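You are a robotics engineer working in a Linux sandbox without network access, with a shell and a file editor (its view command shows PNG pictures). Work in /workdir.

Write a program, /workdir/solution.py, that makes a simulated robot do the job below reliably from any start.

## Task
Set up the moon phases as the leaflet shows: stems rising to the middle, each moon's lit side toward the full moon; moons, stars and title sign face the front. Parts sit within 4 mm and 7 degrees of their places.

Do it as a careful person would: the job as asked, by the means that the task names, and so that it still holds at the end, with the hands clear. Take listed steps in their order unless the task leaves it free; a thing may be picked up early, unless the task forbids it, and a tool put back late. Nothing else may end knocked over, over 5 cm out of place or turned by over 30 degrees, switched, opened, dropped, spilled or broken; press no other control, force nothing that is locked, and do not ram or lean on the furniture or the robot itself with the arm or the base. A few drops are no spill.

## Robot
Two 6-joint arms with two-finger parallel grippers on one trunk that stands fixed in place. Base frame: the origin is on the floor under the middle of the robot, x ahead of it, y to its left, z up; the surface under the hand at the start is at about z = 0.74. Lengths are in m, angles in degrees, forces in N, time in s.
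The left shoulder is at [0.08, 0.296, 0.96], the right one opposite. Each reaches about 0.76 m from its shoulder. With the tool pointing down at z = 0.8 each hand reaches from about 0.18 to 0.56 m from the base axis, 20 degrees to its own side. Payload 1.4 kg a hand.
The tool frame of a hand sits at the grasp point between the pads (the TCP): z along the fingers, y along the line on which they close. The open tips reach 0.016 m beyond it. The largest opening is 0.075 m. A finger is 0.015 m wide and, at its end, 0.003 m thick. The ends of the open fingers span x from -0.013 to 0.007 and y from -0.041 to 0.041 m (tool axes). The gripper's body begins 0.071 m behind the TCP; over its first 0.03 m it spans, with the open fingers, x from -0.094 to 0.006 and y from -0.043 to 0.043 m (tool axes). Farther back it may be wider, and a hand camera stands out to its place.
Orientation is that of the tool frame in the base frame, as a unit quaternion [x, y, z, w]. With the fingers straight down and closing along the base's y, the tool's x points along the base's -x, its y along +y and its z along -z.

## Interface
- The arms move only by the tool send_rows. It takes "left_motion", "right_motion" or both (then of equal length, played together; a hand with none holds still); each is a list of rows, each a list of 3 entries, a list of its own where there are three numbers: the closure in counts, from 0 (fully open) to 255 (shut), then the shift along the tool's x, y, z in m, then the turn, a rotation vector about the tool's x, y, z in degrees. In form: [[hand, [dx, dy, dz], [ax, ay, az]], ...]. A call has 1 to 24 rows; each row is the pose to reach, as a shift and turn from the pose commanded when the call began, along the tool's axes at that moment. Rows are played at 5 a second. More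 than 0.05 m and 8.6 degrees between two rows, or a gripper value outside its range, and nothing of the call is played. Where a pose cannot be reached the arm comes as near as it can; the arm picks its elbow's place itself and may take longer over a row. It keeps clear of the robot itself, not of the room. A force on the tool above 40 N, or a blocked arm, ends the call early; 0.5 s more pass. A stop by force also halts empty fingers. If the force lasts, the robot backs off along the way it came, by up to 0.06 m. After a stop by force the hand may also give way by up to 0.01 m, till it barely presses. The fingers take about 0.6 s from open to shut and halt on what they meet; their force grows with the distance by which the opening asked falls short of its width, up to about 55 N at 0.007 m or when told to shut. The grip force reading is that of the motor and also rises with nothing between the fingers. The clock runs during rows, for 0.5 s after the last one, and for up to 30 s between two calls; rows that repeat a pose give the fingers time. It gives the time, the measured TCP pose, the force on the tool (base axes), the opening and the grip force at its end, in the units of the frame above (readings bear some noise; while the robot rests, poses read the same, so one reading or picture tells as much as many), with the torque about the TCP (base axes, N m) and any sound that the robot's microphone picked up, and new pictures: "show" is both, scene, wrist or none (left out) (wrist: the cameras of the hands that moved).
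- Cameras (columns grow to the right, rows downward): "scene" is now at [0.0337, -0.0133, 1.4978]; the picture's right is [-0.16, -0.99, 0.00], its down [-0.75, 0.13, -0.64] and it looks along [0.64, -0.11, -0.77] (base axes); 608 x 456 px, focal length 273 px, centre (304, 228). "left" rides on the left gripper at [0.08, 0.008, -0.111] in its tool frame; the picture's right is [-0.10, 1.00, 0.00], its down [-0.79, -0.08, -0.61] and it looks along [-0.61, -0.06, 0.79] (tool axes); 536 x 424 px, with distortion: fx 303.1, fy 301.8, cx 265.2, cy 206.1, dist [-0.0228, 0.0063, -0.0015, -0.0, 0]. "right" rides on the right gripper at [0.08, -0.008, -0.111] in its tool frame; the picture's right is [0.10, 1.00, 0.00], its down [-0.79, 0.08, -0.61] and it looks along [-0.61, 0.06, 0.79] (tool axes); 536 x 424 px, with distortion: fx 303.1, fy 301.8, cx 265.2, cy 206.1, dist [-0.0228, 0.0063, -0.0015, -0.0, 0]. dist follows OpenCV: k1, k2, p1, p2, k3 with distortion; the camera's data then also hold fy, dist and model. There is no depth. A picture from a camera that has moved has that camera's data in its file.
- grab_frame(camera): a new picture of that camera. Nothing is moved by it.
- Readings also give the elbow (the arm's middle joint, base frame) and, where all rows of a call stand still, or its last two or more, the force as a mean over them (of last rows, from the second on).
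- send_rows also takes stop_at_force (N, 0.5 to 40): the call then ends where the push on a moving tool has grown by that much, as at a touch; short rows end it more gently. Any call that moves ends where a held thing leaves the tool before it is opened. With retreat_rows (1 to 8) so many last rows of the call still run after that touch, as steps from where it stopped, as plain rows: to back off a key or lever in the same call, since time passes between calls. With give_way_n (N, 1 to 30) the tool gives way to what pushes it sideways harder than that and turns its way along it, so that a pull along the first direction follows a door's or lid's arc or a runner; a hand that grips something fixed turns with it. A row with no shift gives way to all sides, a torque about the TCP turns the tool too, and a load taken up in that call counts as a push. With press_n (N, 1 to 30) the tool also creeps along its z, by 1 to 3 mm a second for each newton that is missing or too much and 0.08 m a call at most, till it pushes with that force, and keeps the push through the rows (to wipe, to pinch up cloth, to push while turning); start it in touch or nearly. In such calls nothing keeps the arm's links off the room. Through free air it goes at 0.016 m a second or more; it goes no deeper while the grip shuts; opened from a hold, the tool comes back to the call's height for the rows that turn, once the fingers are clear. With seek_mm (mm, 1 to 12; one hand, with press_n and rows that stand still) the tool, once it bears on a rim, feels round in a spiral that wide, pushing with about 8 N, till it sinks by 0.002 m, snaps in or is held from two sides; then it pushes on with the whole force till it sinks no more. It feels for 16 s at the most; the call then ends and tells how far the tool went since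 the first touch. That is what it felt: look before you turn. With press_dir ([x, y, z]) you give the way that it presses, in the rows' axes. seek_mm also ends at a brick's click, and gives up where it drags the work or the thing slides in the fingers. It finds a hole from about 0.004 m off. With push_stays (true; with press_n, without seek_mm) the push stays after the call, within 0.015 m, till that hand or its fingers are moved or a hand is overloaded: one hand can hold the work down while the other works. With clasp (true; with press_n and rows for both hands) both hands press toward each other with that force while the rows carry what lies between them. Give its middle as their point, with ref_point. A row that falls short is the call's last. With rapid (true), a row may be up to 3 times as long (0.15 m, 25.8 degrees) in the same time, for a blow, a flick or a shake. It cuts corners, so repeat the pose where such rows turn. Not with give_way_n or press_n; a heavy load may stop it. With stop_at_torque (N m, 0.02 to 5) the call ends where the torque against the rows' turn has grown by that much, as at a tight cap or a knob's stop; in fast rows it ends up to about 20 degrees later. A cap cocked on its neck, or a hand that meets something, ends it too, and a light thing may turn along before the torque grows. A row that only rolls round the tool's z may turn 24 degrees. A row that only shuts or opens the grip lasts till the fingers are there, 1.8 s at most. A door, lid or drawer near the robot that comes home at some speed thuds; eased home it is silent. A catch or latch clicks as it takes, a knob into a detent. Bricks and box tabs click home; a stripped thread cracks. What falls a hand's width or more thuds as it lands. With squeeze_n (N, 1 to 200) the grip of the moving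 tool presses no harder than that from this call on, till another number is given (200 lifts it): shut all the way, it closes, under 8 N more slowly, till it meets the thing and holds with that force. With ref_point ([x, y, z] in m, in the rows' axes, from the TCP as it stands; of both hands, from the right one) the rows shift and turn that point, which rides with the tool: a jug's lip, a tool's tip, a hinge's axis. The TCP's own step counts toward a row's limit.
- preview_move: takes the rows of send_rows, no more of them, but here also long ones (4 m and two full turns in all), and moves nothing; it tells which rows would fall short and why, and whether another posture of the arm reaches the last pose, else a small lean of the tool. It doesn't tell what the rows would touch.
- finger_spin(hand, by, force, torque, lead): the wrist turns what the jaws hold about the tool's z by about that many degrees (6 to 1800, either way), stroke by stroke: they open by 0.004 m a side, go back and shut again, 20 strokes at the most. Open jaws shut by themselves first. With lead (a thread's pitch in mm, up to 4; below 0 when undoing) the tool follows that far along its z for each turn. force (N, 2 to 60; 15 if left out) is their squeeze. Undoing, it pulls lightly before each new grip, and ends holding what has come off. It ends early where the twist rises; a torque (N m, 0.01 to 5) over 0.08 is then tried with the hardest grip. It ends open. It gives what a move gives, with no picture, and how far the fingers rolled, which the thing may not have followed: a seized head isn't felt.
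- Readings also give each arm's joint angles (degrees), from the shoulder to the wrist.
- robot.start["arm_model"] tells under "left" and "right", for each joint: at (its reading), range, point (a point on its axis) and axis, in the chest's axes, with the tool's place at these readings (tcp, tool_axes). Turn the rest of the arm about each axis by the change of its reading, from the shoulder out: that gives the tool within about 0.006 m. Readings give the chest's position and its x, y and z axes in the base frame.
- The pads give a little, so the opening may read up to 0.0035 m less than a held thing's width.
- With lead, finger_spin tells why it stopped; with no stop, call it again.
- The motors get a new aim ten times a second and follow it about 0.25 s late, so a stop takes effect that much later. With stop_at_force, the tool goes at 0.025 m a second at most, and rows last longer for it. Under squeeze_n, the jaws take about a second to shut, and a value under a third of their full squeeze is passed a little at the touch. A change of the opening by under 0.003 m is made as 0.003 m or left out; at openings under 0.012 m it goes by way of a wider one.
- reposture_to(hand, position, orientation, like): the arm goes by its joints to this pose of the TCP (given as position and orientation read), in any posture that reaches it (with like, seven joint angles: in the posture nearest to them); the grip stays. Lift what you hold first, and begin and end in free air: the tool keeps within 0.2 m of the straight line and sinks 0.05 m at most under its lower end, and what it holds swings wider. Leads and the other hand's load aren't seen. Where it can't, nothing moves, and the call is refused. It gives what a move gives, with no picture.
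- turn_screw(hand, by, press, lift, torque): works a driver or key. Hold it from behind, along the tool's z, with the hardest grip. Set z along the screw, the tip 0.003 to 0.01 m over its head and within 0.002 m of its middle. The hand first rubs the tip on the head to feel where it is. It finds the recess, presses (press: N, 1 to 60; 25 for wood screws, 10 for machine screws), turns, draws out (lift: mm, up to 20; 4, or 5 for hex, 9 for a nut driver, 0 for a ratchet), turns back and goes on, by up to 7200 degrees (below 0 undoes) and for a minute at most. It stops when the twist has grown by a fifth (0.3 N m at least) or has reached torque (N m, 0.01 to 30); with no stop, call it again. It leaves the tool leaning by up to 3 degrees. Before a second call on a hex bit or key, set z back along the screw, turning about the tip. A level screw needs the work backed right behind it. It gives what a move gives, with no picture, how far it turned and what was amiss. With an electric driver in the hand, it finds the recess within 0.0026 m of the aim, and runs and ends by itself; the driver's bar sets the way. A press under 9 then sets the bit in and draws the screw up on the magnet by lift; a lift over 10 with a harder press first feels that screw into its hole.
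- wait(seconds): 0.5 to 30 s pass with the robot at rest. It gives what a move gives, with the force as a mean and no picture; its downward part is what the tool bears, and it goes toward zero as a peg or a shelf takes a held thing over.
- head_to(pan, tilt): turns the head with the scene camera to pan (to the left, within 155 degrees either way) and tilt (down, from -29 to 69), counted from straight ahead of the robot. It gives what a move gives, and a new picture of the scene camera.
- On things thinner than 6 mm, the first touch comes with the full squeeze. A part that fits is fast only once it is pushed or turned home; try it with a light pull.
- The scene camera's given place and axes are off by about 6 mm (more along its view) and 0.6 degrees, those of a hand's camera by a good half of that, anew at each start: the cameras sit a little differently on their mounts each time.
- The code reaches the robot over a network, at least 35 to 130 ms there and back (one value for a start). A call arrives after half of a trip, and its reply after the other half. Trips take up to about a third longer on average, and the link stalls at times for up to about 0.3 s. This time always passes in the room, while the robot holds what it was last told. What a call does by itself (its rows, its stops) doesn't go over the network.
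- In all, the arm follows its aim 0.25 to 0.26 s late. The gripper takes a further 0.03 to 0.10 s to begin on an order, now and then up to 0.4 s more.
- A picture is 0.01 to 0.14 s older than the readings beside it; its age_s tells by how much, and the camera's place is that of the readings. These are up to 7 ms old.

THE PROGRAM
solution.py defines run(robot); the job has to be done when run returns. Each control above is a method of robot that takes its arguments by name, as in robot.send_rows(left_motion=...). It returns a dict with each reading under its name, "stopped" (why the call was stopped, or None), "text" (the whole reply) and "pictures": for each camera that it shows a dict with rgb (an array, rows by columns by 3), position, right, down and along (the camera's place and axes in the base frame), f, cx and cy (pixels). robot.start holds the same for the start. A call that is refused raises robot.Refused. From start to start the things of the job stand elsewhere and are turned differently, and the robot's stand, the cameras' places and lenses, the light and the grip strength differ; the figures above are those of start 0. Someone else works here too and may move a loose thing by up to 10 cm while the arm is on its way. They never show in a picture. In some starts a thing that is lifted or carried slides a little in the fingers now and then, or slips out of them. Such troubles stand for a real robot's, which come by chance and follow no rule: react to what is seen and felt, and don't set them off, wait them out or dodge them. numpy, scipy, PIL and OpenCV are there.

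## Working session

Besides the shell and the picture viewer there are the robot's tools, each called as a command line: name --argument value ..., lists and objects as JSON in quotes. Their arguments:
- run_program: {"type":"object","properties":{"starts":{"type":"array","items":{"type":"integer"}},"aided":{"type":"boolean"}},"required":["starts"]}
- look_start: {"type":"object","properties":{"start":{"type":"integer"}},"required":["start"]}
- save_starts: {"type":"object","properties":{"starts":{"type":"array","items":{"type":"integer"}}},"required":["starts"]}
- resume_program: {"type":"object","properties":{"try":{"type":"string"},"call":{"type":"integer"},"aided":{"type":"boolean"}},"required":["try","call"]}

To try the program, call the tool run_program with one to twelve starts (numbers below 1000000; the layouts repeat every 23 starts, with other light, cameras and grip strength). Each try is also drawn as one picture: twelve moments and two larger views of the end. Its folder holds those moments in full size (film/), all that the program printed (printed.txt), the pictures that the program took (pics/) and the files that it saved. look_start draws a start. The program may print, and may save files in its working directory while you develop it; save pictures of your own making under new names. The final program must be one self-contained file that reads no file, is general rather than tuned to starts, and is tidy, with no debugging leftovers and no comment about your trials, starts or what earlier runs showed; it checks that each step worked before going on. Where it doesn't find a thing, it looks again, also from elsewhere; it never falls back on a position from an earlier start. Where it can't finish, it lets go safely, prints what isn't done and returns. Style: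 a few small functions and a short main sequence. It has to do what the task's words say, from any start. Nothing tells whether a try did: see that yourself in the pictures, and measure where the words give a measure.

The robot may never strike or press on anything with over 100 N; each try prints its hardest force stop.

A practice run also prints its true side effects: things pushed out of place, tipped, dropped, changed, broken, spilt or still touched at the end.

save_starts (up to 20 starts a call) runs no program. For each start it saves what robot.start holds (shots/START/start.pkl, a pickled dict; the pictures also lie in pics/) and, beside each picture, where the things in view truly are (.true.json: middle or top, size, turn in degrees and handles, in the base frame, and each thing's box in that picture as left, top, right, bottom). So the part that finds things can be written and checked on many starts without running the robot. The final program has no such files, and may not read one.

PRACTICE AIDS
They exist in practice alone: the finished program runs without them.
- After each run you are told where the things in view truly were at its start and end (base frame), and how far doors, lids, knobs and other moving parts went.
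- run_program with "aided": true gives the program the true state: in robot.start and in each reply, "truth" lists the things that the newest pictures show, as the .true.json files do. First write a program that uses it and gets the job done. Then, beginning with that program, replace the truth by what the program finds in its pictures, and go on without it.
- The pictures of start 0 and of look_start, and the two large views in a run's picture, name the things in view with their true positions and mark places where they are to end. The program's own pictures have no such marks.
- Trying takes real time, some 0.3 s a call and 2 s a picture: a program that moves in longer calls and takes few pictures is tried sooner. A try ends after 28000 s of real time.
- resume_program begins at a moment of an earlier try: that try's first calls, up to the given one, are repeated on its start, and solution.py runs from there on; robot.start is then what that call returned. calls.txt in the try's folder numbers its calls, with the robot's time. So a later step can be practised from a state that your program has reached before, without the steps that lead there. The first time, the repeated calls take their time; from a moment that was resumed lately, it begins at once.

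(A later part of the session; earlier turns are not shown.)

run_program --starts '[3012,3013,3014,3015,3016,3017,3018,3019,3020,3021,3022,3023]'

```text
start 3012: the program ran to its end; ended at 1708 s after 1233 calls; force stops 1, the hardest at 40 N; side effects: none; picture: runs/085_start3012/film.png
truly, at the start (base frame, m): slate stand middle [0.508, 0.054, 0.753], turned -84.0 degrees; crescent moon middle [0.526, 0.338, 0.783], turned -82.0 degrees; half moon middle [0.638, 0.408, 0.783], turned 98.0 degrees; tall stem middle [0.541, -0.315, 0.791], turned 99.0 degrees; gibbous moon middle [0.448, 0.391, 0.783], turned 174.0 degrees; tallest stem middle [0.532, -0.261, 0.802], turned 99.0 degrees; full moon middle [0.563, 0.398, 0.783], turned -20.0 degrees; tall stem middle [0.477, -0.326, 0.791], turned 99.0 degrees; gibbous moon middle [0.587, 0.336, 0.783], turned 98.0 degrees; half moon middle [0.468, 0.32, 0.783], turned 98.0 degrees; shortest stem middle [0.395, -0.227, 0.769], turned 99.0 degrees; crescent moon middle [0.515, 0.417, 0.783], turned -82.0 degrees; star pin middle [0.413, -0.336, 0.772], turned -81.0 degrees; star pin middle [0.468, -0.271, 0.772], turned -81.0 degrees; title sign middle [0.349, 0.028, 0.76], turned -87.0 degrees; stem rack middle [0.471, -0.271, 0.749], turned -81.0 degrees
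truly, at the end (base frame, m): slate stand middle [0.433, 0.062, 0.753], turned -72.0 degrees; shortest stem middle [0.489, -0.078, 0.773], turned 101.0 degrees; crescent moon middle [0.398, 0.205, 0.815], turned -72.0 degrees; short stem middle [0.473, -0.03, 0.784], turned 98.0 degrees; half moon middle [0.412, 0.158, 0.837], turned -72.0 degrees; tall stem middle [0.428, 0.112, 0.795], turned 151.0 degrees; gibbous moon middle [0.428, 0.112, 0.858], turned -71.0 degrees; tallest stem middle [0.443, 0.065, 0.806], turned 148.0 degrees; full moon middle [0.443, 0.065, 0.88], turned -72.0 degrees; tall stem middle [0.458, 0.017, 0.795], turned 144.0 degrees; gibbous moon middle [0.458, 0.017, 0.858], turned 108.0 degrees; short stem middle [0.412, 0.16, 0.784], turned 116.0 degrees; half moon middle [0.473, -0.029, 0.837], turned 107.0 degrees; shortest stem middle [0.397, 0.207, 0.773], turned 117.0 degrees; crescent moon middle [0.488, -0.077, 0.815], turned 107.0 degrees; star pin middle [0.503, -0.121, 0.776], turned 108.0 degrees

start 3013: the program ran to its end; ended at 1784 s after 1254 calls; force stops 0; side effects: none; picture: runs/085_start3013/film.png
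truly, at the start (base frame, m): slate stand middle [0.512, -0.054, 0.753], turned -82.0 degrees; shortest stem middle [0.482, -0.375, 0.769], turned 75.0 degrees; crescent moon middle [0.483, 0.268, 0.783], turned -63.0 degrees; short stem middle [0.559, -0.339, 0.78], turned 75.0 degrees; half moon middle [0.555, 0.391, 0.783], turned -2.0 degrees; tall stem middle [0.593, -0.462, 0.791], turned 75.0 degrees; gibbous moon middle [0.398, 0.304, 0.783], turned -63.0 degrees; tallest stem middle [0.608, -0.409, 0.802], turned 75.0 degrees; full moon middle [0.505, 0.358, 0.783], turned -63.0 degrees; tall stem middle [0.531, -0.445, 0.791], turned 75.0 degrees; gibbous moon middle [0.541, 0.287, 0.783], turned 117.0 degrees; short stem middle [0.622, -0.356, 0.78], turned 75.0 degrees; half moon middle [0.434, 0.232, 0.783], turned 117.0 degrees; shortest stem middle [0.497, -0.322, 0.769], turned 75.0 degrees; crescent moon middle [0.447, 0.34, 0.783], turned -63.0 degrees; star pin middle [0.468, -0.428, 0.772], turned -105.0 degrees
truly, at the end (base frame, m): slate stand middle [0.413, -0.071, 0.753], turned -98.0 degrees; shortest stem middle [0.402, -0.221, 0.773], turned 118.0 degrees; crescent moon middle [0.443, 0.074, 0.815], turned -99.0 degrees; short stem middle [0.409, -0.171, 0.784], turned 67.0 degrees; half moon middle [0.437, 0.025, 0.837], turned -98.0 degrees; tall stem middle [0.43, -0.023, 0.795], turned 93.0 degrees; gibbous moon middle [0.43, -0.023, 0.858], turned -98.0 degrees; tallest stem middle [0.423, -0.073, 0.806], turned 123.0 degrees; full moon middle [0.423, -0.073, 0.88], turned -98.0 degrees; tall stem middle [0.416, -0.122, 0.795], turned 97.0 degrees; gibbous moon middle [0.416, -0.122, 0.858], turned 82.0 degrees; short stem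 middle [0.437, 0.026, 0.784], turned 101.0 degrees; half moon middle [0.409, -0.17, 0.837], turned 83.0 degrees; shortest stem middle [0.444, 0.076, 0.773], turned 145.0 degrees; crescent moon middle [0.402, -0.219, 0.815], turned 81.0 degrees; star pin middle [0.396, -0.266, 0.776], turned 83.0 degrees

start 3014: the program ran to its end; ended at 1287 s after 979 calls; force stops 0; side effects: none; picture: runs/085_start3014/film.png
truly, at the start (base frame, m): slate stand middle [0.524, 0.004, 0.753], turned -106.0 degrees; shortest stem middle [0.377, -0.344, 0.769], turned 106.0 degrees; crescent moon middle [0.504, 0.308, 0.783], turned -81.0 degrees; short stem middle [0.424, -0.273, 0.78], turned 106.0 degrees; half moon middle [0.614, 0.382, 0.783], turned 99.0 degrees; tall stem middle [0.517, -0.361, 0.791], turned 106.0 degrees; gibbous moon middle [0.434, 0.368, 0.783], turned -81.0 degrees; tallest stem middle [0.502, -0.308, 0.802], turned 106.0 degrees; full moon middle [0.552, 0.387, 0.783], turned -81.0 degrees; tall stem middle [0.455, -0.379, 0.791], turned 106.0 degrees; gibbous moon middle [0.565, 0.308, 0.783], turned 99.0 degrees; short stem middle [0.486, -0.255, 0.78], turned 106.0 degrees; half moon middle [0.447, 0.289, 0.783], turned 99.0 degrees; shortest stem middle [0.361, -0.292, 0.769], turned 106.0 degrees; crescent moon middle [0.491, 0.387, 0.783], turned -81.0 degrees; star pin middle [0.392, -0.397, 0.772], turned -74.0 degrees
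truly, at the end (base frame, m): slate stand middle [0.42, 0.027, 0.753], turned -76.0 degrees; shortest stem middle [0.466, -0.116, 0.773], turned 119.0 degrees; crescent moon middle [0.393, 0.173, 0.815], turned -75.0 degrees; short stem middle [0.454, -0.068, 0.784], turned 123.0 degrees; half moon middle [0.406, 0.124, 0.837], turned -75.0 degrees; tall stem middle [0.417, 0.077, 0.795], turned 144.0 degrees; gibbous moon middle [0.417, 0.077, 0.858], turned -76.0 degrees; tallest stem middle [0.43, 0.029, 0.806], turned 154.0 degrees; full moon middle [0.43, 0.029, 0.88], turned -76.0 degrees; tall stem middle [0.442, -0.019, 0.795], turned 115.0 degrees; gibbous moon middle [0.442, -0.018, 0.859], turned 104.0 degrees; short stem middle [0.405, 0.126, 0.784], turned 59.0 degrees; half moon middle [0.454, -0.066, 0.837], turned 104.0 degrees; shortest stem middle [0.393, 0.174, 0.773], turned 142.0 degrees; crescent moon middle [0.466, -0.116, 0.815], turned 104.0 degrees; star pin middle [0.477, -0.16, 0.776], turned 104.0 degrees

start 3015: the program ran to its end; ended at 1438 s after 1048 calls; force stops 0; side effects: none; picture: runs/085_start3015/film.png
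truly, at the start (base frame, m): slate stand middle [0.472, -0.044, 0.753], turned -90.0 degrees; shortest stem middle [0.377, -0.386, 0.769], turned 95.0 degrees; crescent moon middle [0.409, 0.252, 0.783], turned -98.0 degrees; short stem middle [0.436, -0.326, 0.78], turned 95.0 degrees; tall stem middle [0.511, -0.429, 0.791], turned 95.0 degrees; gibbous moon middle [0.359, 0.329, 0.783], turned -98.0 degrees; tallest stem middle [0.506, -0.374, 0.802], turned 95.0 degrees; full moon middle [0.478, 0.313, 0.783], turned -98.0 degrees; tall stem middle [0.446, -0.435, 0.791], turned 95.0 degrees; gibbous moon middle [0.467, 0.234, 0.783], turned 82.0 degrees; short stem middle [0.501, -0.32, 0.78], turned 95.0 degrees; half moon middle [0.348, 0.25, 0.783], turned 82.0 degrees; shortest stem middle [0.372, -0.332, 0.769], turned 95.0 degrees; crescent moon middle [0.42, 0.331, 0.783], turned -98.0 degrees; star pin middle [0.382, -0.441, 0.772], turned -85.0 degrees; star pin middle [0.441, -0.38, 0.772], turned -85.0 degrees
truly, at the end (base frame, m): slate stand middle [0.429, -0.039, 0.753], turned -77.0 degrees; shortest stem middle [0.471, -0.183, 0.773], turned 108.0 degrees; crescent moon middle [0.406, 0.107, 0.815], turned -76.0 degrees; short stem middle [0.46, -0.134, 0.784], turned 132.0 degrees; half moon middle [0.46, -0.133, 0.837], turned 103.0 degrees; tall stem middle [0.428, 0.012, 0.795], turned 142.0 degrees; gibbous moon middle [0.428, 0.011, 0.858], turned -77.0 degrees; tallest stem middle [0.439, -0.037, 0.806], turned 133.0 degrees; full moon middle [0.439, -0.037, 0.88], turned 103.0 degrees; tall stem middle [0.449, -0.086, 0.795], turned 107.0 degrees; gibbous moon middle [0.449, -0.086, 0.858], turned 103.0 degrees; short stem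 middle [0.417, 0.06, 0.784], turned 143.0 degrees; half moon middle [0.417, 0.059, 0.837], turned -76.0 degrees; shortest stem middle [0.406, 0.109, 0.773], turned 103.0 degrees; crescent moon middle [0.471, -0.182, 0.815], turned 104.0 degrees; star pin middle [0.481, -0.227, 0.776], turned -76.0 degrees

start 3016: the program ran to its end; ended at 1671 s after 1198 calls; force stops 0; side effects: none; picture: runs/085_start3016/film.png
truly, at the start (base frame, m): slate stand middle [0.558, -0.003, 0.753], turned -78.0 degrees; shortest stem middle [0.542, -0.321, 0.769], turned 61.0 degrees; crescent moon middle [0.391, 0.325, 0.783], turned -113.0 degrees; short stem middle [0.626, -0.305, 0.78], turned 61.0 degrees; half moon middle [0.523, 0.328, 0.783], turned 67.0 degrees; tall stem middle [0.628, -0.433, 0.791], turned 61.0 degrees; gibbous moon middle [0.363, 0.413, 0.783], turned -113.0 degrees; tallest stem middle [0.656, -0.385, 0.802], turned 61.0 degrees; full moon middle [0.474, 0.365, 0.783], turned -113.0 degrees; tall stem middle [0.572, -0.401, 0.791], turned 61.0 degrees; gibbous moon middle [0.442, 0.292, 0.783], turned 67.0 degrees; short stem middle [0.683, -0.337, 0.78], turned 61.0 degrees; half moon middle [0.332, 0.339, 0.783], turned 67.0 degrees; shortest stem middle [0.569, -0.273, 0.769], turned 61.0 degrees; crescent moon middle [0.422, 0.398, 0.783], turned -113.0 degrees; star pin middle [0.515, -0.369, 0.772], turned -119.0 degrees
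truly, at the end (base frame, m): slate stand middle [0.315, 0.022, 0.753], turned -91.0 degrees; shortest stem middle [0.323, -0.128, 0.773], turned 90.0 degrees; crescent moon middle [0.323, -0.126, 0.815], turned 88.0 degrees; short stem middle [0.324, -0.078, 0.784], turned 105.0 degrees; half moon middle [0.324, -0.076, 0.837], turned 90.0 degrees; tall stem middle [0.326, 0.072, 0.795], turned 46.0 degrees; gibbous moon middle [0.326, 0.072, 0.858], turned -90.0 degrees; tallest stem middle [0.325, 0.022, 0.806], turned 120.0 degrees; full moon middle [0.325, 0.022, 0.88], turned -90.0 degrees; tall stem middle [0.324, -0.028, 0.795], turned 114.0 degrees; gibbous moon middle [0.324, -0.028, 0.858], turned 89.0 degrees; short stem middle [0.327, 0.121, 0.784], turned 101.0 degrees; half moon middle [0.327, 0.12, 0.837], turned -89.0 degrees; shortest stem middle [0.327, 0.171, 0.773], turned 125.0 degrees; crescent moon middle [0.327, 0.17, 0.815], turned -91.0 degrees; star pin middle [0.323, -0.173, 0.776], turned -93.0 degrees
truly, parts that move: lounge door latch bolt slides from 0 (shut) to 12 (open) mm: -0 at the start, -0 to -0 on the way, -0 at the end

start 3017: the program ran to its end; ended at 1409 s after 1038 calls; force stops 0; side effects: none; picture: runs/085_start3017/film.png
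truly, at the start (base frame, m): slate stand middle [0.475, 0.069, 0.753], turned -88.0 degrees; crescent moon middle [0.465, 0.357, 0.783], turned 143.0 degrees; half moon middle [0.587, 0.442, 0.783], turned 98.0 degrees; tall stem middle [0.614, -0.311, 0.791], turned 85.0 degrees; gibbous moon middle [0.406, 0.433, 0.783], turned -82.0 degrees; tallest stem middle [0.618, -0.256, 0.802], turned 85.0 degrees; full moon middle [0.525, 0.449, 0.783], turned -82.0 degrees; tall stem middle [0.549, -0.305, 0.791], turned 85.0 degrees; gibbous moon middle [0.536, 0.37, 0.783], turned 98.0 degrees; half moon middle [0.417, 0.354, 0.783], turned 98.0 degrees; shortest stem middle [0.494, -0.19, 0.769], turned 85.0 degrees; crescent moon middle [0.449, 0.424, 0.783], turned -83.0 degrees; star pin middle [0.484, -0.299, 0.772], turned -95.0 degrees; star pin middle [0.554, -0.25, 0.772], turned -95.0 degrees; title sign middle [0.374, -0.109, 0.76], turned -121.0 degrees; stem rack middle [0.556, -0.25, 0.749], turned -95.0 degrees
truly, at the end (base frame, m): slate stand middle [0.413, 0.053, 0.753], turned -68.0 degrees; shortest stem middle [0.479, -0.081, 0.773], turned 106.0 degrees; crescent moon middle [0.478, -0.08, 0.815], turned 114.0 degrees; short stem middle [0.46, -0.035, 0.784], turned 105.0 degrees; half moon middle [0.384, 0.148, 0.837], turned -67.0 degrees; tall stem middle [0.403, 0.103, 0.795], turned 133.0 degrees; gibbous moon middle [0.403, 0.103, 0.858], turned -67.0 degrees; tallest stem middle [0.422, 0.057, 0.806], turned 121.0 degrees; full moon middle [0.422, 0.057, 0.88], turned -69.0 degrees; tall stem middle [0.441, 0.011, 0.795], turned 139.0 degrees; gibbous moon middle [0.44, 0.012, 0.859], turned 112.0 degrees; short stem middle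 [0.384, 0.149, 0.784], turned 66.0 degrees; half moon middle [0.459, -0.034, 0.837], turned 111.0 degrees; shortest stem middle [0.365, 0.195, 0.773], turned 153.0 degrees; crescent moon middle [0.365, 0.194, 0.815], turned -67.0 degrees; star pin middle [0.497, -0.123, 0.776], turned -68.0 degrees
truly, parts that move: lounge door latch bolt slides from 0 (shut) to 12 (open) mm: -0 at the start, -0 to -0 on the way, -0 at the end

start 3018: the program ran to its end; ended at 1537 s after 1111 calls; force stops 0; side effects: none; picture: runs/085_start3018/film.png
truly, at the start (base frame, m): slate stand middle [0.398, 0.085, 0.753], turned -17.0 degrees; shortest stem middle [0.466, -0.343, 0.769], turned 65.0 degrees; crescent moon middle [0.4, 0.262, 0.783], turned -94.0 degrees; short stem middle [0.548, -0.321, 0.78], turned 65.0 degrees; half moon middle [0.524, 0.308, 0.783], turned 86.0 degrees; tall stem middle [0.561, -0.448, 0.791], turned 65.0 degrees; gibbous moon middle [0.346, 0.337, 0.783], turned -94.0 degrees; tallest stem middle [0.584, -0.398, 0.802], turned 65.0 degrees; full moon middle [0.466, 0.327, 0.783], turned -94.0 degrees; tall stem middle [0.502, -0.421, 0.791], turned 65.0 degrees; gibbous moon middle [0.459, 0.248, 0.783], turned 86.0 degrees; short stem middle [0.607, -0.348, 0.78], turned 65.0 degrees; half moon middle [0.34, 0.257, 0.783], turned 86.0 degrees; shortest stem middle [0.489, -0.294, 0.769], turned 65.0 degrees; crescent moon middle [0.407, 0.342, 0.783], turned -94.0 degrees; star pin middle [0.443, -0.393, 0.772], turned -115.0 degrees
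truly, at the end (base frame, m): slate stand middle [0.416, -0.016, 0.753], turned -70.0 degrees; shortest stem middle [0.476, -0.153, 0.773], turned 82.0 degrees; crescent moon middle [0.375, 0.127, 0.815], turned -68.0 degrees; short stem middle [0.459, -0.106, 0.784], turned 85.0 degrees; half moon middle [0.458, -0.105, 0.837], turned 110.0 degrees; tall stem middle [0.408, 0.034, 0.795], turned 120.0 degrees; gibbous moon middle [0.409, 0.034, 0.859], turned -69.0 degrees; tallest stem middle [0.425, -0.013, 0.806], turned 121.0 degrees; full moon middle [0.425, -0.013, 0.88], turned 112.0 degrees; tall stem middle [0.442, -0.059, 0.795], turned 103.0 degrees; gibbous moon middle [0.442, -0.059, 0.858], turned 110.0 degrees; short stem middle [0.391, 0.081, 0.784], turned 120.0 degrees; half moon middle [0.392, 0.08, 0.837], turned -70.0 degrees; shortest stem middle [0.374, 0.128, 0.773], turned 98.0 degrees; crescent moon middle [0.475, -0.152, 0.815], turned 110.0 degrees; star pin middle [0.492, -0.196, 0.776], turned -70.0 degrees

start 3019: the program ran to its end; ended at 1597 s after 1169 calls; force stops 0; side effects: none; picture: runs/085_start3019/film.png
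truly, at the start (base frame, m): slate stand middle [0.514, 0.025, 0.753], turned -99.0 degrees; shortest stem middle [0.428, -0.346, 0.769], turned 100.0 degrees; crescent moon middle [0.43, 0.324, 0.783], turned -93.0 degrees; short stem middle [0.482, -0.28, 0.78], turned 100.0 degrees; half moon middle [0.552, 0.374, 0.783], turned 87.0 degrees; tall stem middle [0.566, -0.377, 0.791], turned 100.0 degrees; gibbous moon middle [0.373, 0.397, 0.783], turned -93.0 degrees; tallest stem middle [0.556, -0.323, 0.802], turned 100.0 degrees; full moon middle [0.493, 0.391, 0.783], turned -93.0 degrees; tall stem middle [0.502, -0.388, 0.791], turned 100.0 degrees; gibbous moon middle [0.489, 0.311, 0.783], turned 87.0 degrees; short stem middle [0.546, -0.269, 0.78], turned 100.0 degrees; half moon middle [0.369, 0.317, 0.783], turned 87.0 degrees; shortest stem middle [0.419, -0.292, 0.769], turned 100.0 degrees; crescent moon middle [0.433, 0.404, 0.783], turned -93.0 degrees; star pin middle [0.438, -0.4, 0.772], turned -80.0 degrees
truly, at the end (base frame, m): slate stand middle [0.405, 0.014, 0.753], turned -77.0 degrees; shortest stem middle [0.45, -0.129, 0.773], turned 105.0 degrees; crescent moon middle [0.38, 0.161, 0.815], turned -76.0 degrees; short stem middle [0.438, -0.08, 0.784], turned 137.0 degrees; half moon middle [0.392, 0.112, 0.837], turned -76.0 degrees; tall stem middle [0.403, 0.065, 0.795], turned 155.0 degrees; gibbous moon middle [0.403, 0.065, 0.858], turned -77.0 degrees; tallest stem middle [0.415, 0.017, 0.806], turned 144.0 degrees; full moon middle [0.415, 0.016, 0.88], turned -76.0 degrees; tall stem middle [0.426, -0.032, 0.795], turned 139.0 degrees; gibbous moon middle [0.426, -0.032, 0.858], turned 105.0 degrees; short stem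 middle [0.392, 0.114, 0.784], turned 147.0 degrees; half moon middle [0.437, -0.079, 0.837], turned 103.0 degrees; shortest stem middle [0.38, 0.162, 0.773], turned 152.0 degrees; crescent moon middle [0.449, -0.128, 0.815], turned 102.0 degrees; star pin middle [0.46, -0.173, 0.776], turned 104.0 degrees

start 3020: the program ran to its end; ended at 1424 s after 1028 calls; force stops 0; side effects: none; picture: runs/085_start3020/film.png
truly, at the start (base frame, m): slate stand middle [0.404, 0.044, 0.753], turned -21.0 degrees; shortest stem middle [0.473, -0.42, 0.769], turned 111.0 degrees; crescent moon middle [0.323, 0.264, 0.783], turned -81.0 degrees; short stem middle [0.515, -0.346, 0.78], turned 111.0 degrees; half moon middle [0.434, 0.336, 0.783], turned 99.0 degrees; tall stem middle [0.614, -0.426, 0.791], turned 111.0 degrees; gibbous moon middle [0.24, 0.315, 0.783], turned -23.0 degrees; tallest stem middle [0.595, -0.374, 0.802], turned 111.0 degrees; full moon middle [0.372, 0.342, 0.783], turned -81.0 degrees; tall stem middle [0.553, -0.449, 0.791], turned 111.0 degrees; gibbous moon middle [0.384, 0.263, 0.783], turned 99.0 degrees; short stem middle [0.575, -0.323, 0.78], turned 111.0 degrees; half moon middle [0.265, 0.246, 0.783], turned 99.0 degrees; shortest stem middle [0.454, -0.369, 0.769], turned 111.0 degrees; crescent moon middle [0.311, 0.343, 0.783], turned -81.0 degrees; star pin middle [0.492, -0.472, 0.772], turned -69.0 degrees
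truly, at the end (base frame, m): slate stand middle [0.35, -0.057, 0.753], turned -89.0 degrees; shortest stem middle [0.364, -0.206, 0.773], turned 127.0 degrees; crescent moon middle [0.356, 0.091, 0.815], turned -88.0 degrees; short stem middle [0.363, -0.156, 0.784], turned 144.0 degrees; half moon middle [0.362, -0.155, 0.837], turned 92.0 degrees; tall stem middle [0.359, -0.007, 0.795], turned 137.0 degrees; gibbous moon middle [0.359, -0.007, 0.858], turned -89.0 degrees; tallest stem middle [0.36, -0.057, 0.806], turned 162.0 degrees; full moon middle [0.361, -0.057, 0.88], turned -89.0 degrees; tall stem middle [0.361, -0.106, 0.795], turned 159.0 degrees; gibbous moon middle [0.361, -0.107, 0.858], turned 92.0 degrees; short stem middle [0.358, 0.043, 0.784], turned 177.0 degrees; half moon middle [0.358, 0.042, 0.837], turned -88.0 degrees; shortest stem middle [0.357, 0.093, 0.773], turned 173.0 degrees; crescent moon middle [0.363, -0.205, 0.815], turned 91.0 degrees; star pin middle [0.365, -0.252, 0.776], turned 91.0 degrees

start 3021: the program ran to its end; ended at 1602 s after 1135 calls; force stops 0; side effects: none; picture: runs/085_start3021/film.png
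truly, at the start (base frame, m): slate stand middle [0.276, -0.151, 0.753], turned 86.0 degrees; shortest stem middle [0.527, -0.365, 0.769], turned 72.0 degrees; crescent moon middle [0.362, 0.266, 0.783], turned -103.0 degrees; short stem middle [0.606, -0.333, 0.78], turned 72.0 degrees; half moon middle [0.491, 0.293, 0.783], turned 77.0 degrees; tall stem middle [0.634, -0.458, 0.791], turned 72.0 degrees; gibbous moon middle [0.319, 0.347, 0.783], turned -103.0 degrees; tallest stem middle [0.651, -0.405, 0.802], turned 72.0 degrees; full moon middle [0.436, 0.321, 0.783], turned -103.0 degrees; tall stem middle [0.572, -0.438, 0.791], turned 72.0 degrees; gibbous moon middle [0.418, 0.243, 0.783], turned 77.0 degrees; short stem middle [0.668, -0.353, 0.78], turned 72.0 degrees; half moon middle [0.301, 0.269, 0.783], turned 77.0 degrees; shortest stem middle [0.544, -0.313, 0.769], turned 72.0 degrees; crescent moon middle [0.38, 0.344, 0.783], turned -103.0 degrees; star pin middle [0.511, -0.418, 0.772], turned -108.0 degrees
truly, at the end (base frame, m): slate stand middle [0.329, -0.037, 0.753], turned -89.0 degrees; shortest stem middle [0.342, -0.187, 0.773], turned 90.0 degrees; crescent moon middle [0.343, -0.185, 0.815], turned 91.0 degrees; short stem middle [0.341, -0.137, 0.784], turned 112.0 degrees; half moon middle [0.336, 0.062, 0.837], turned -88.0 degrees; tall stem middle [0.337, 0.013, 0.795], turned 51.0 degrees; gibbous moon middle [0.34, -0.087, 0.858], turned 93.0 degrees; tallest stem middle [0.339, -0.037, 0.806], turned 117.0 degrees; full moon middle [0.339, -0.037, 0.88], turned -88.0 degrees; tall stem middle [0.34, -0.087, 0.795], turned 121.0 degrees; gibbous moon middle [0.337, 0.013, 0.858], turned -88.0 degrees; short stem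 middle [0.336, 0.063, 0.784], turned 40.0 degrees; half moon middle [0.342, -0.135, 0.837], turned 91.0 degrees; shortest stem middle [0.335, 0.113, 0.773], turned 127.0 degrees; crescent moon middle [0.335, 0.112, 0.815], turned -89.0 degrees; star pin middle [0.344, -0.232, 0.776], turned -89.0 degrees
truly, parts that move: lounge door latch bolt slides from 0 (shut) to 12 (open) mm: -0 at the start, -0 to -0 on the way, -0 at the end

start 3022: the program ran to its end; ended at 1400 s after 1036 calls; force stops 0; side effects: none; picture: runs/085_start3022/film.png
truly, at the start (base frame, m): slate stand middle [0.338, 0.187, 0.753], turned -76.0 degrees; shortest stem middle [0.409, -0.365, 0.769], turned 118.0 degrees; crescent moon middle [0.551, 0.273, 0.783], turned 176.0 degrees; short stem middle [0.44, -0.286, 0.78], turned 118.0 degrees; half moon middle [0.655, 0.345, 0.783], turned 91.0 degrees; tall stem middle [0.549, -0.351, 0.791], turned 118.0 degrees; gibbous moon middle [0.475, 0.358, 0.783], turned -89.0 degrees; tallest stem middle [0.523, -0.303, 0.802], turned 118.0 degrees; full moon middle [0.595, 0.359, 0.783], turned -89.0 degrees; tall stem middle [0.492, -0.382, 0.791], turned 118.0 degrees; gibbous moon middle [0.606, 0.288, 0.783], turned 124.0 degrees; short stem middle [0.497, -0.255, 0.78], turned 118.0 degrees; half moon middle [0.476, 0.278, 0.783], turned 91.0 degrees; shortest stem middle [0.383, -0.317, 0.769], turned 118.0 degrees; crescent moon middle [0.54, 0.351, 0.783], turned 108.0 degrees; star pin middle [0.435, -0.413, 0.772], turned -62.0 degrees
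truly, at the end (base frame, m): slate stand middle [0.353, -0.003, 0.753], turned -89.0 degrees; shortest stem middle [0.365, -0.152, 0.773], turned 118.0 degrees; crescent moon middle [0.361, 0.146, 0.815], turned -89.0 degrees; short stem middle [0.365, -0.102, 0.784], turned -151.0 degrees; half moon middle [0.365, -0.101, 0.837], turned 91.0 degrees; tall stem middle [0.362, 0.047, 0.795], turned -174.0 degrees; gibbous moon middle [0.362, 0.047, 0.858], turned -89.0 degrees; tallest stem middle [0.363, -0.002, 0.806], turned 161.0 degrees; full moon middle [0.363, -0.003, 0.88], turned -90.0 degrees; tall stem middle [0.364, -0.052, 0.795], turned 168.0 degrees; gibbous moon middle [0.364, -0.052, 0.858], turned 91.0 degrees; short stem middle [0.362, 0.097, 0.784], turned 161.0 degrees; half moon middle [0.362, 0.096, 0.837], turned -89.0 degrees; shortest stem middle [0.361, 0.147, 0.773], turned -165.0 degrees; crescent moon middle [0.365, -0.151, 0.815], turned 91.0 degrees; star pin middle [0.366, -0.198, 0.776], turned 89.0 degrees

start 3023: the program ran to its end; ended at 1349 s after 1002 calls; force stops 0; side effects: none; picture: runs/085_start3023/film.png
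truly, at the start (base frame, m): slate stand middle [0.492, -0.054, 0.753], turned -95.0 degrees; shortest stem middle [0.39, -0.434, 0.769], turned 111.0 degrees; crescent moon middle [0.476, 0.25, 0.783], turned -75.0 degrees; short stem middle [0.431, -0.359, 0.78], turned 111.0 degrees; half moon middle [0.578, 0.334, 0.783], turned 105.0 degrees; tall stem middle [0.531, -0.438, 0.791], turned 111.0 degrees; gibbous moon middle [0.4, 0.303, 0.783], turned -75.0 degrees; tallest stem middle [0.511, -0.387, 0.802], turned 111.0 degrees; full moon middle [0.516, 0.333, 0.783], turned -75.0 degrees; tall stem middle [0.471, -0.462, 0.791], turned 111.0 degrees; gibbous moon middle [0.536, 0.256, 0.783], turned 105.0 degrees; short stem middle [0.491, -0.336, 0.78], turned 111.0 degrees; half moon middle [0.416, 0.245, 0.783], turned 100.0 degrees; shortest stem middle [0.37, -0.383, 0.769], turned 111.0 degrees; crescent moon middle [0.456, 0.327, 0.783], turned -75.0 degrees; star pin middle [0.41, -0.486, 0.772], turned -69.0 degrees
truly, at the end (base frame, m): slate stand middle [0.42, 0.002, 0.753], turned -70.0 degrees; shortest stem middle [0.481, -0.135, 0.773], turned 167.0 degrees; crescent moon middle [0.48, -0.134, 0.815], turned 110.0 degrees; short stem middle [0.463, -0.088, 0.784], turned 140.0 degrees; half moon middle [0.395, 0.097, 0.837], turned -70.0 degrees; tall stem middle [0.412, 0.052, 0.795], turned 171.0 degrees; gibbous moon middle [0.412, 0.052, 0.858], turned -70.0 degrees; tallest stem middle [0.429, 0.006, 0.806], turned 160.0 degrees; full moon middle [0.429, 0.006, 0.88], turned -69.0 degrees; tall stem middle [0.446, -0.041, 0.795], turned 148.0 degrees; gibbous moon middle [0.446, -0.041, 0.858], turned 111.0 degrees; short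 stem middle [0.395, 0.099, 0.784], turned 128.0 degrees; half moon middle [0.463, -0.087, 0.837], turned 110.0 degrees; shortest stem middle [0.377, 0.146, 0.773], turned 163.0 degrees; crescent moon middle [0.378, 0.144, 0.815], turned -69.0 degrees; star pin middle [0.496, -0.178, 0.776], turned -70.0 degrees
```

```bash
cd /workdir && for d in runs/085*; do echo "$d: $(wc -c < $d/printed.txt) $(cat $d/printed.txt | head -3)"; done; cat dev/last.py; python dev/last.py 085 0 4 a; python dev/last.py 085 4 8 b; python dev/last.py 085 8 12 c; grep -n -i "force\|stop" runs/085_start3012/calls.txt | head; ls runs/085_start3012
```

```text
runs/085_start3012: 0 
runs/085_start3013: 0 
runs/085_start3014: 0 
runs/085_start3015: 0 
runs/085_start3016: 0 
runs/085_start3017: 0 
runs/085_start3018: 0 
runs/085_start3019: 0 
runs/085_start3020: 0 
runs/085_start3021: 0 
runs/085_start3022: 0 
runs/085_start3023: 0 
import sys,glob,os,cv2,numpy as np
runs=sorted(glob.glob(f'/workdir/runs/{sys.argv[1]}_start*'))[int(sys.argv[2]):int(sys.argv[3])]
num=lambda f:int(os.path.basename(f).split('_')[0]); rows=[]
for r in runs:
    fs=sorted(glob.glob(r+'/pics/*t.png'),key=num)
    L=[f for f in fs if f.endswith('left.png')][-2]; R=[f for f in fs if f.endswith('right.png')][-2]
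    ims=[cv2.resize(cv2.rotate(cv2.imread(f),cv2.ROTATE_180)[130:400],None,fx=1.6,fy=1.6,interpolation=cv2.INTER_CUBIC) for f in (L,R)]
    im=np.hstack(ims); cv2.putText(im,os.path.basename(r),(5,25),0,0.8,(0,255,0),2); rows.append(im)
cv2.imwrite('/workdir/v/'+(sys.argv[4] if len(sys.argv)>4 else 'a')+'.png',np.vstack(rows))
calls.txt
film
film.png
pics
printed.txt
solution.py
```

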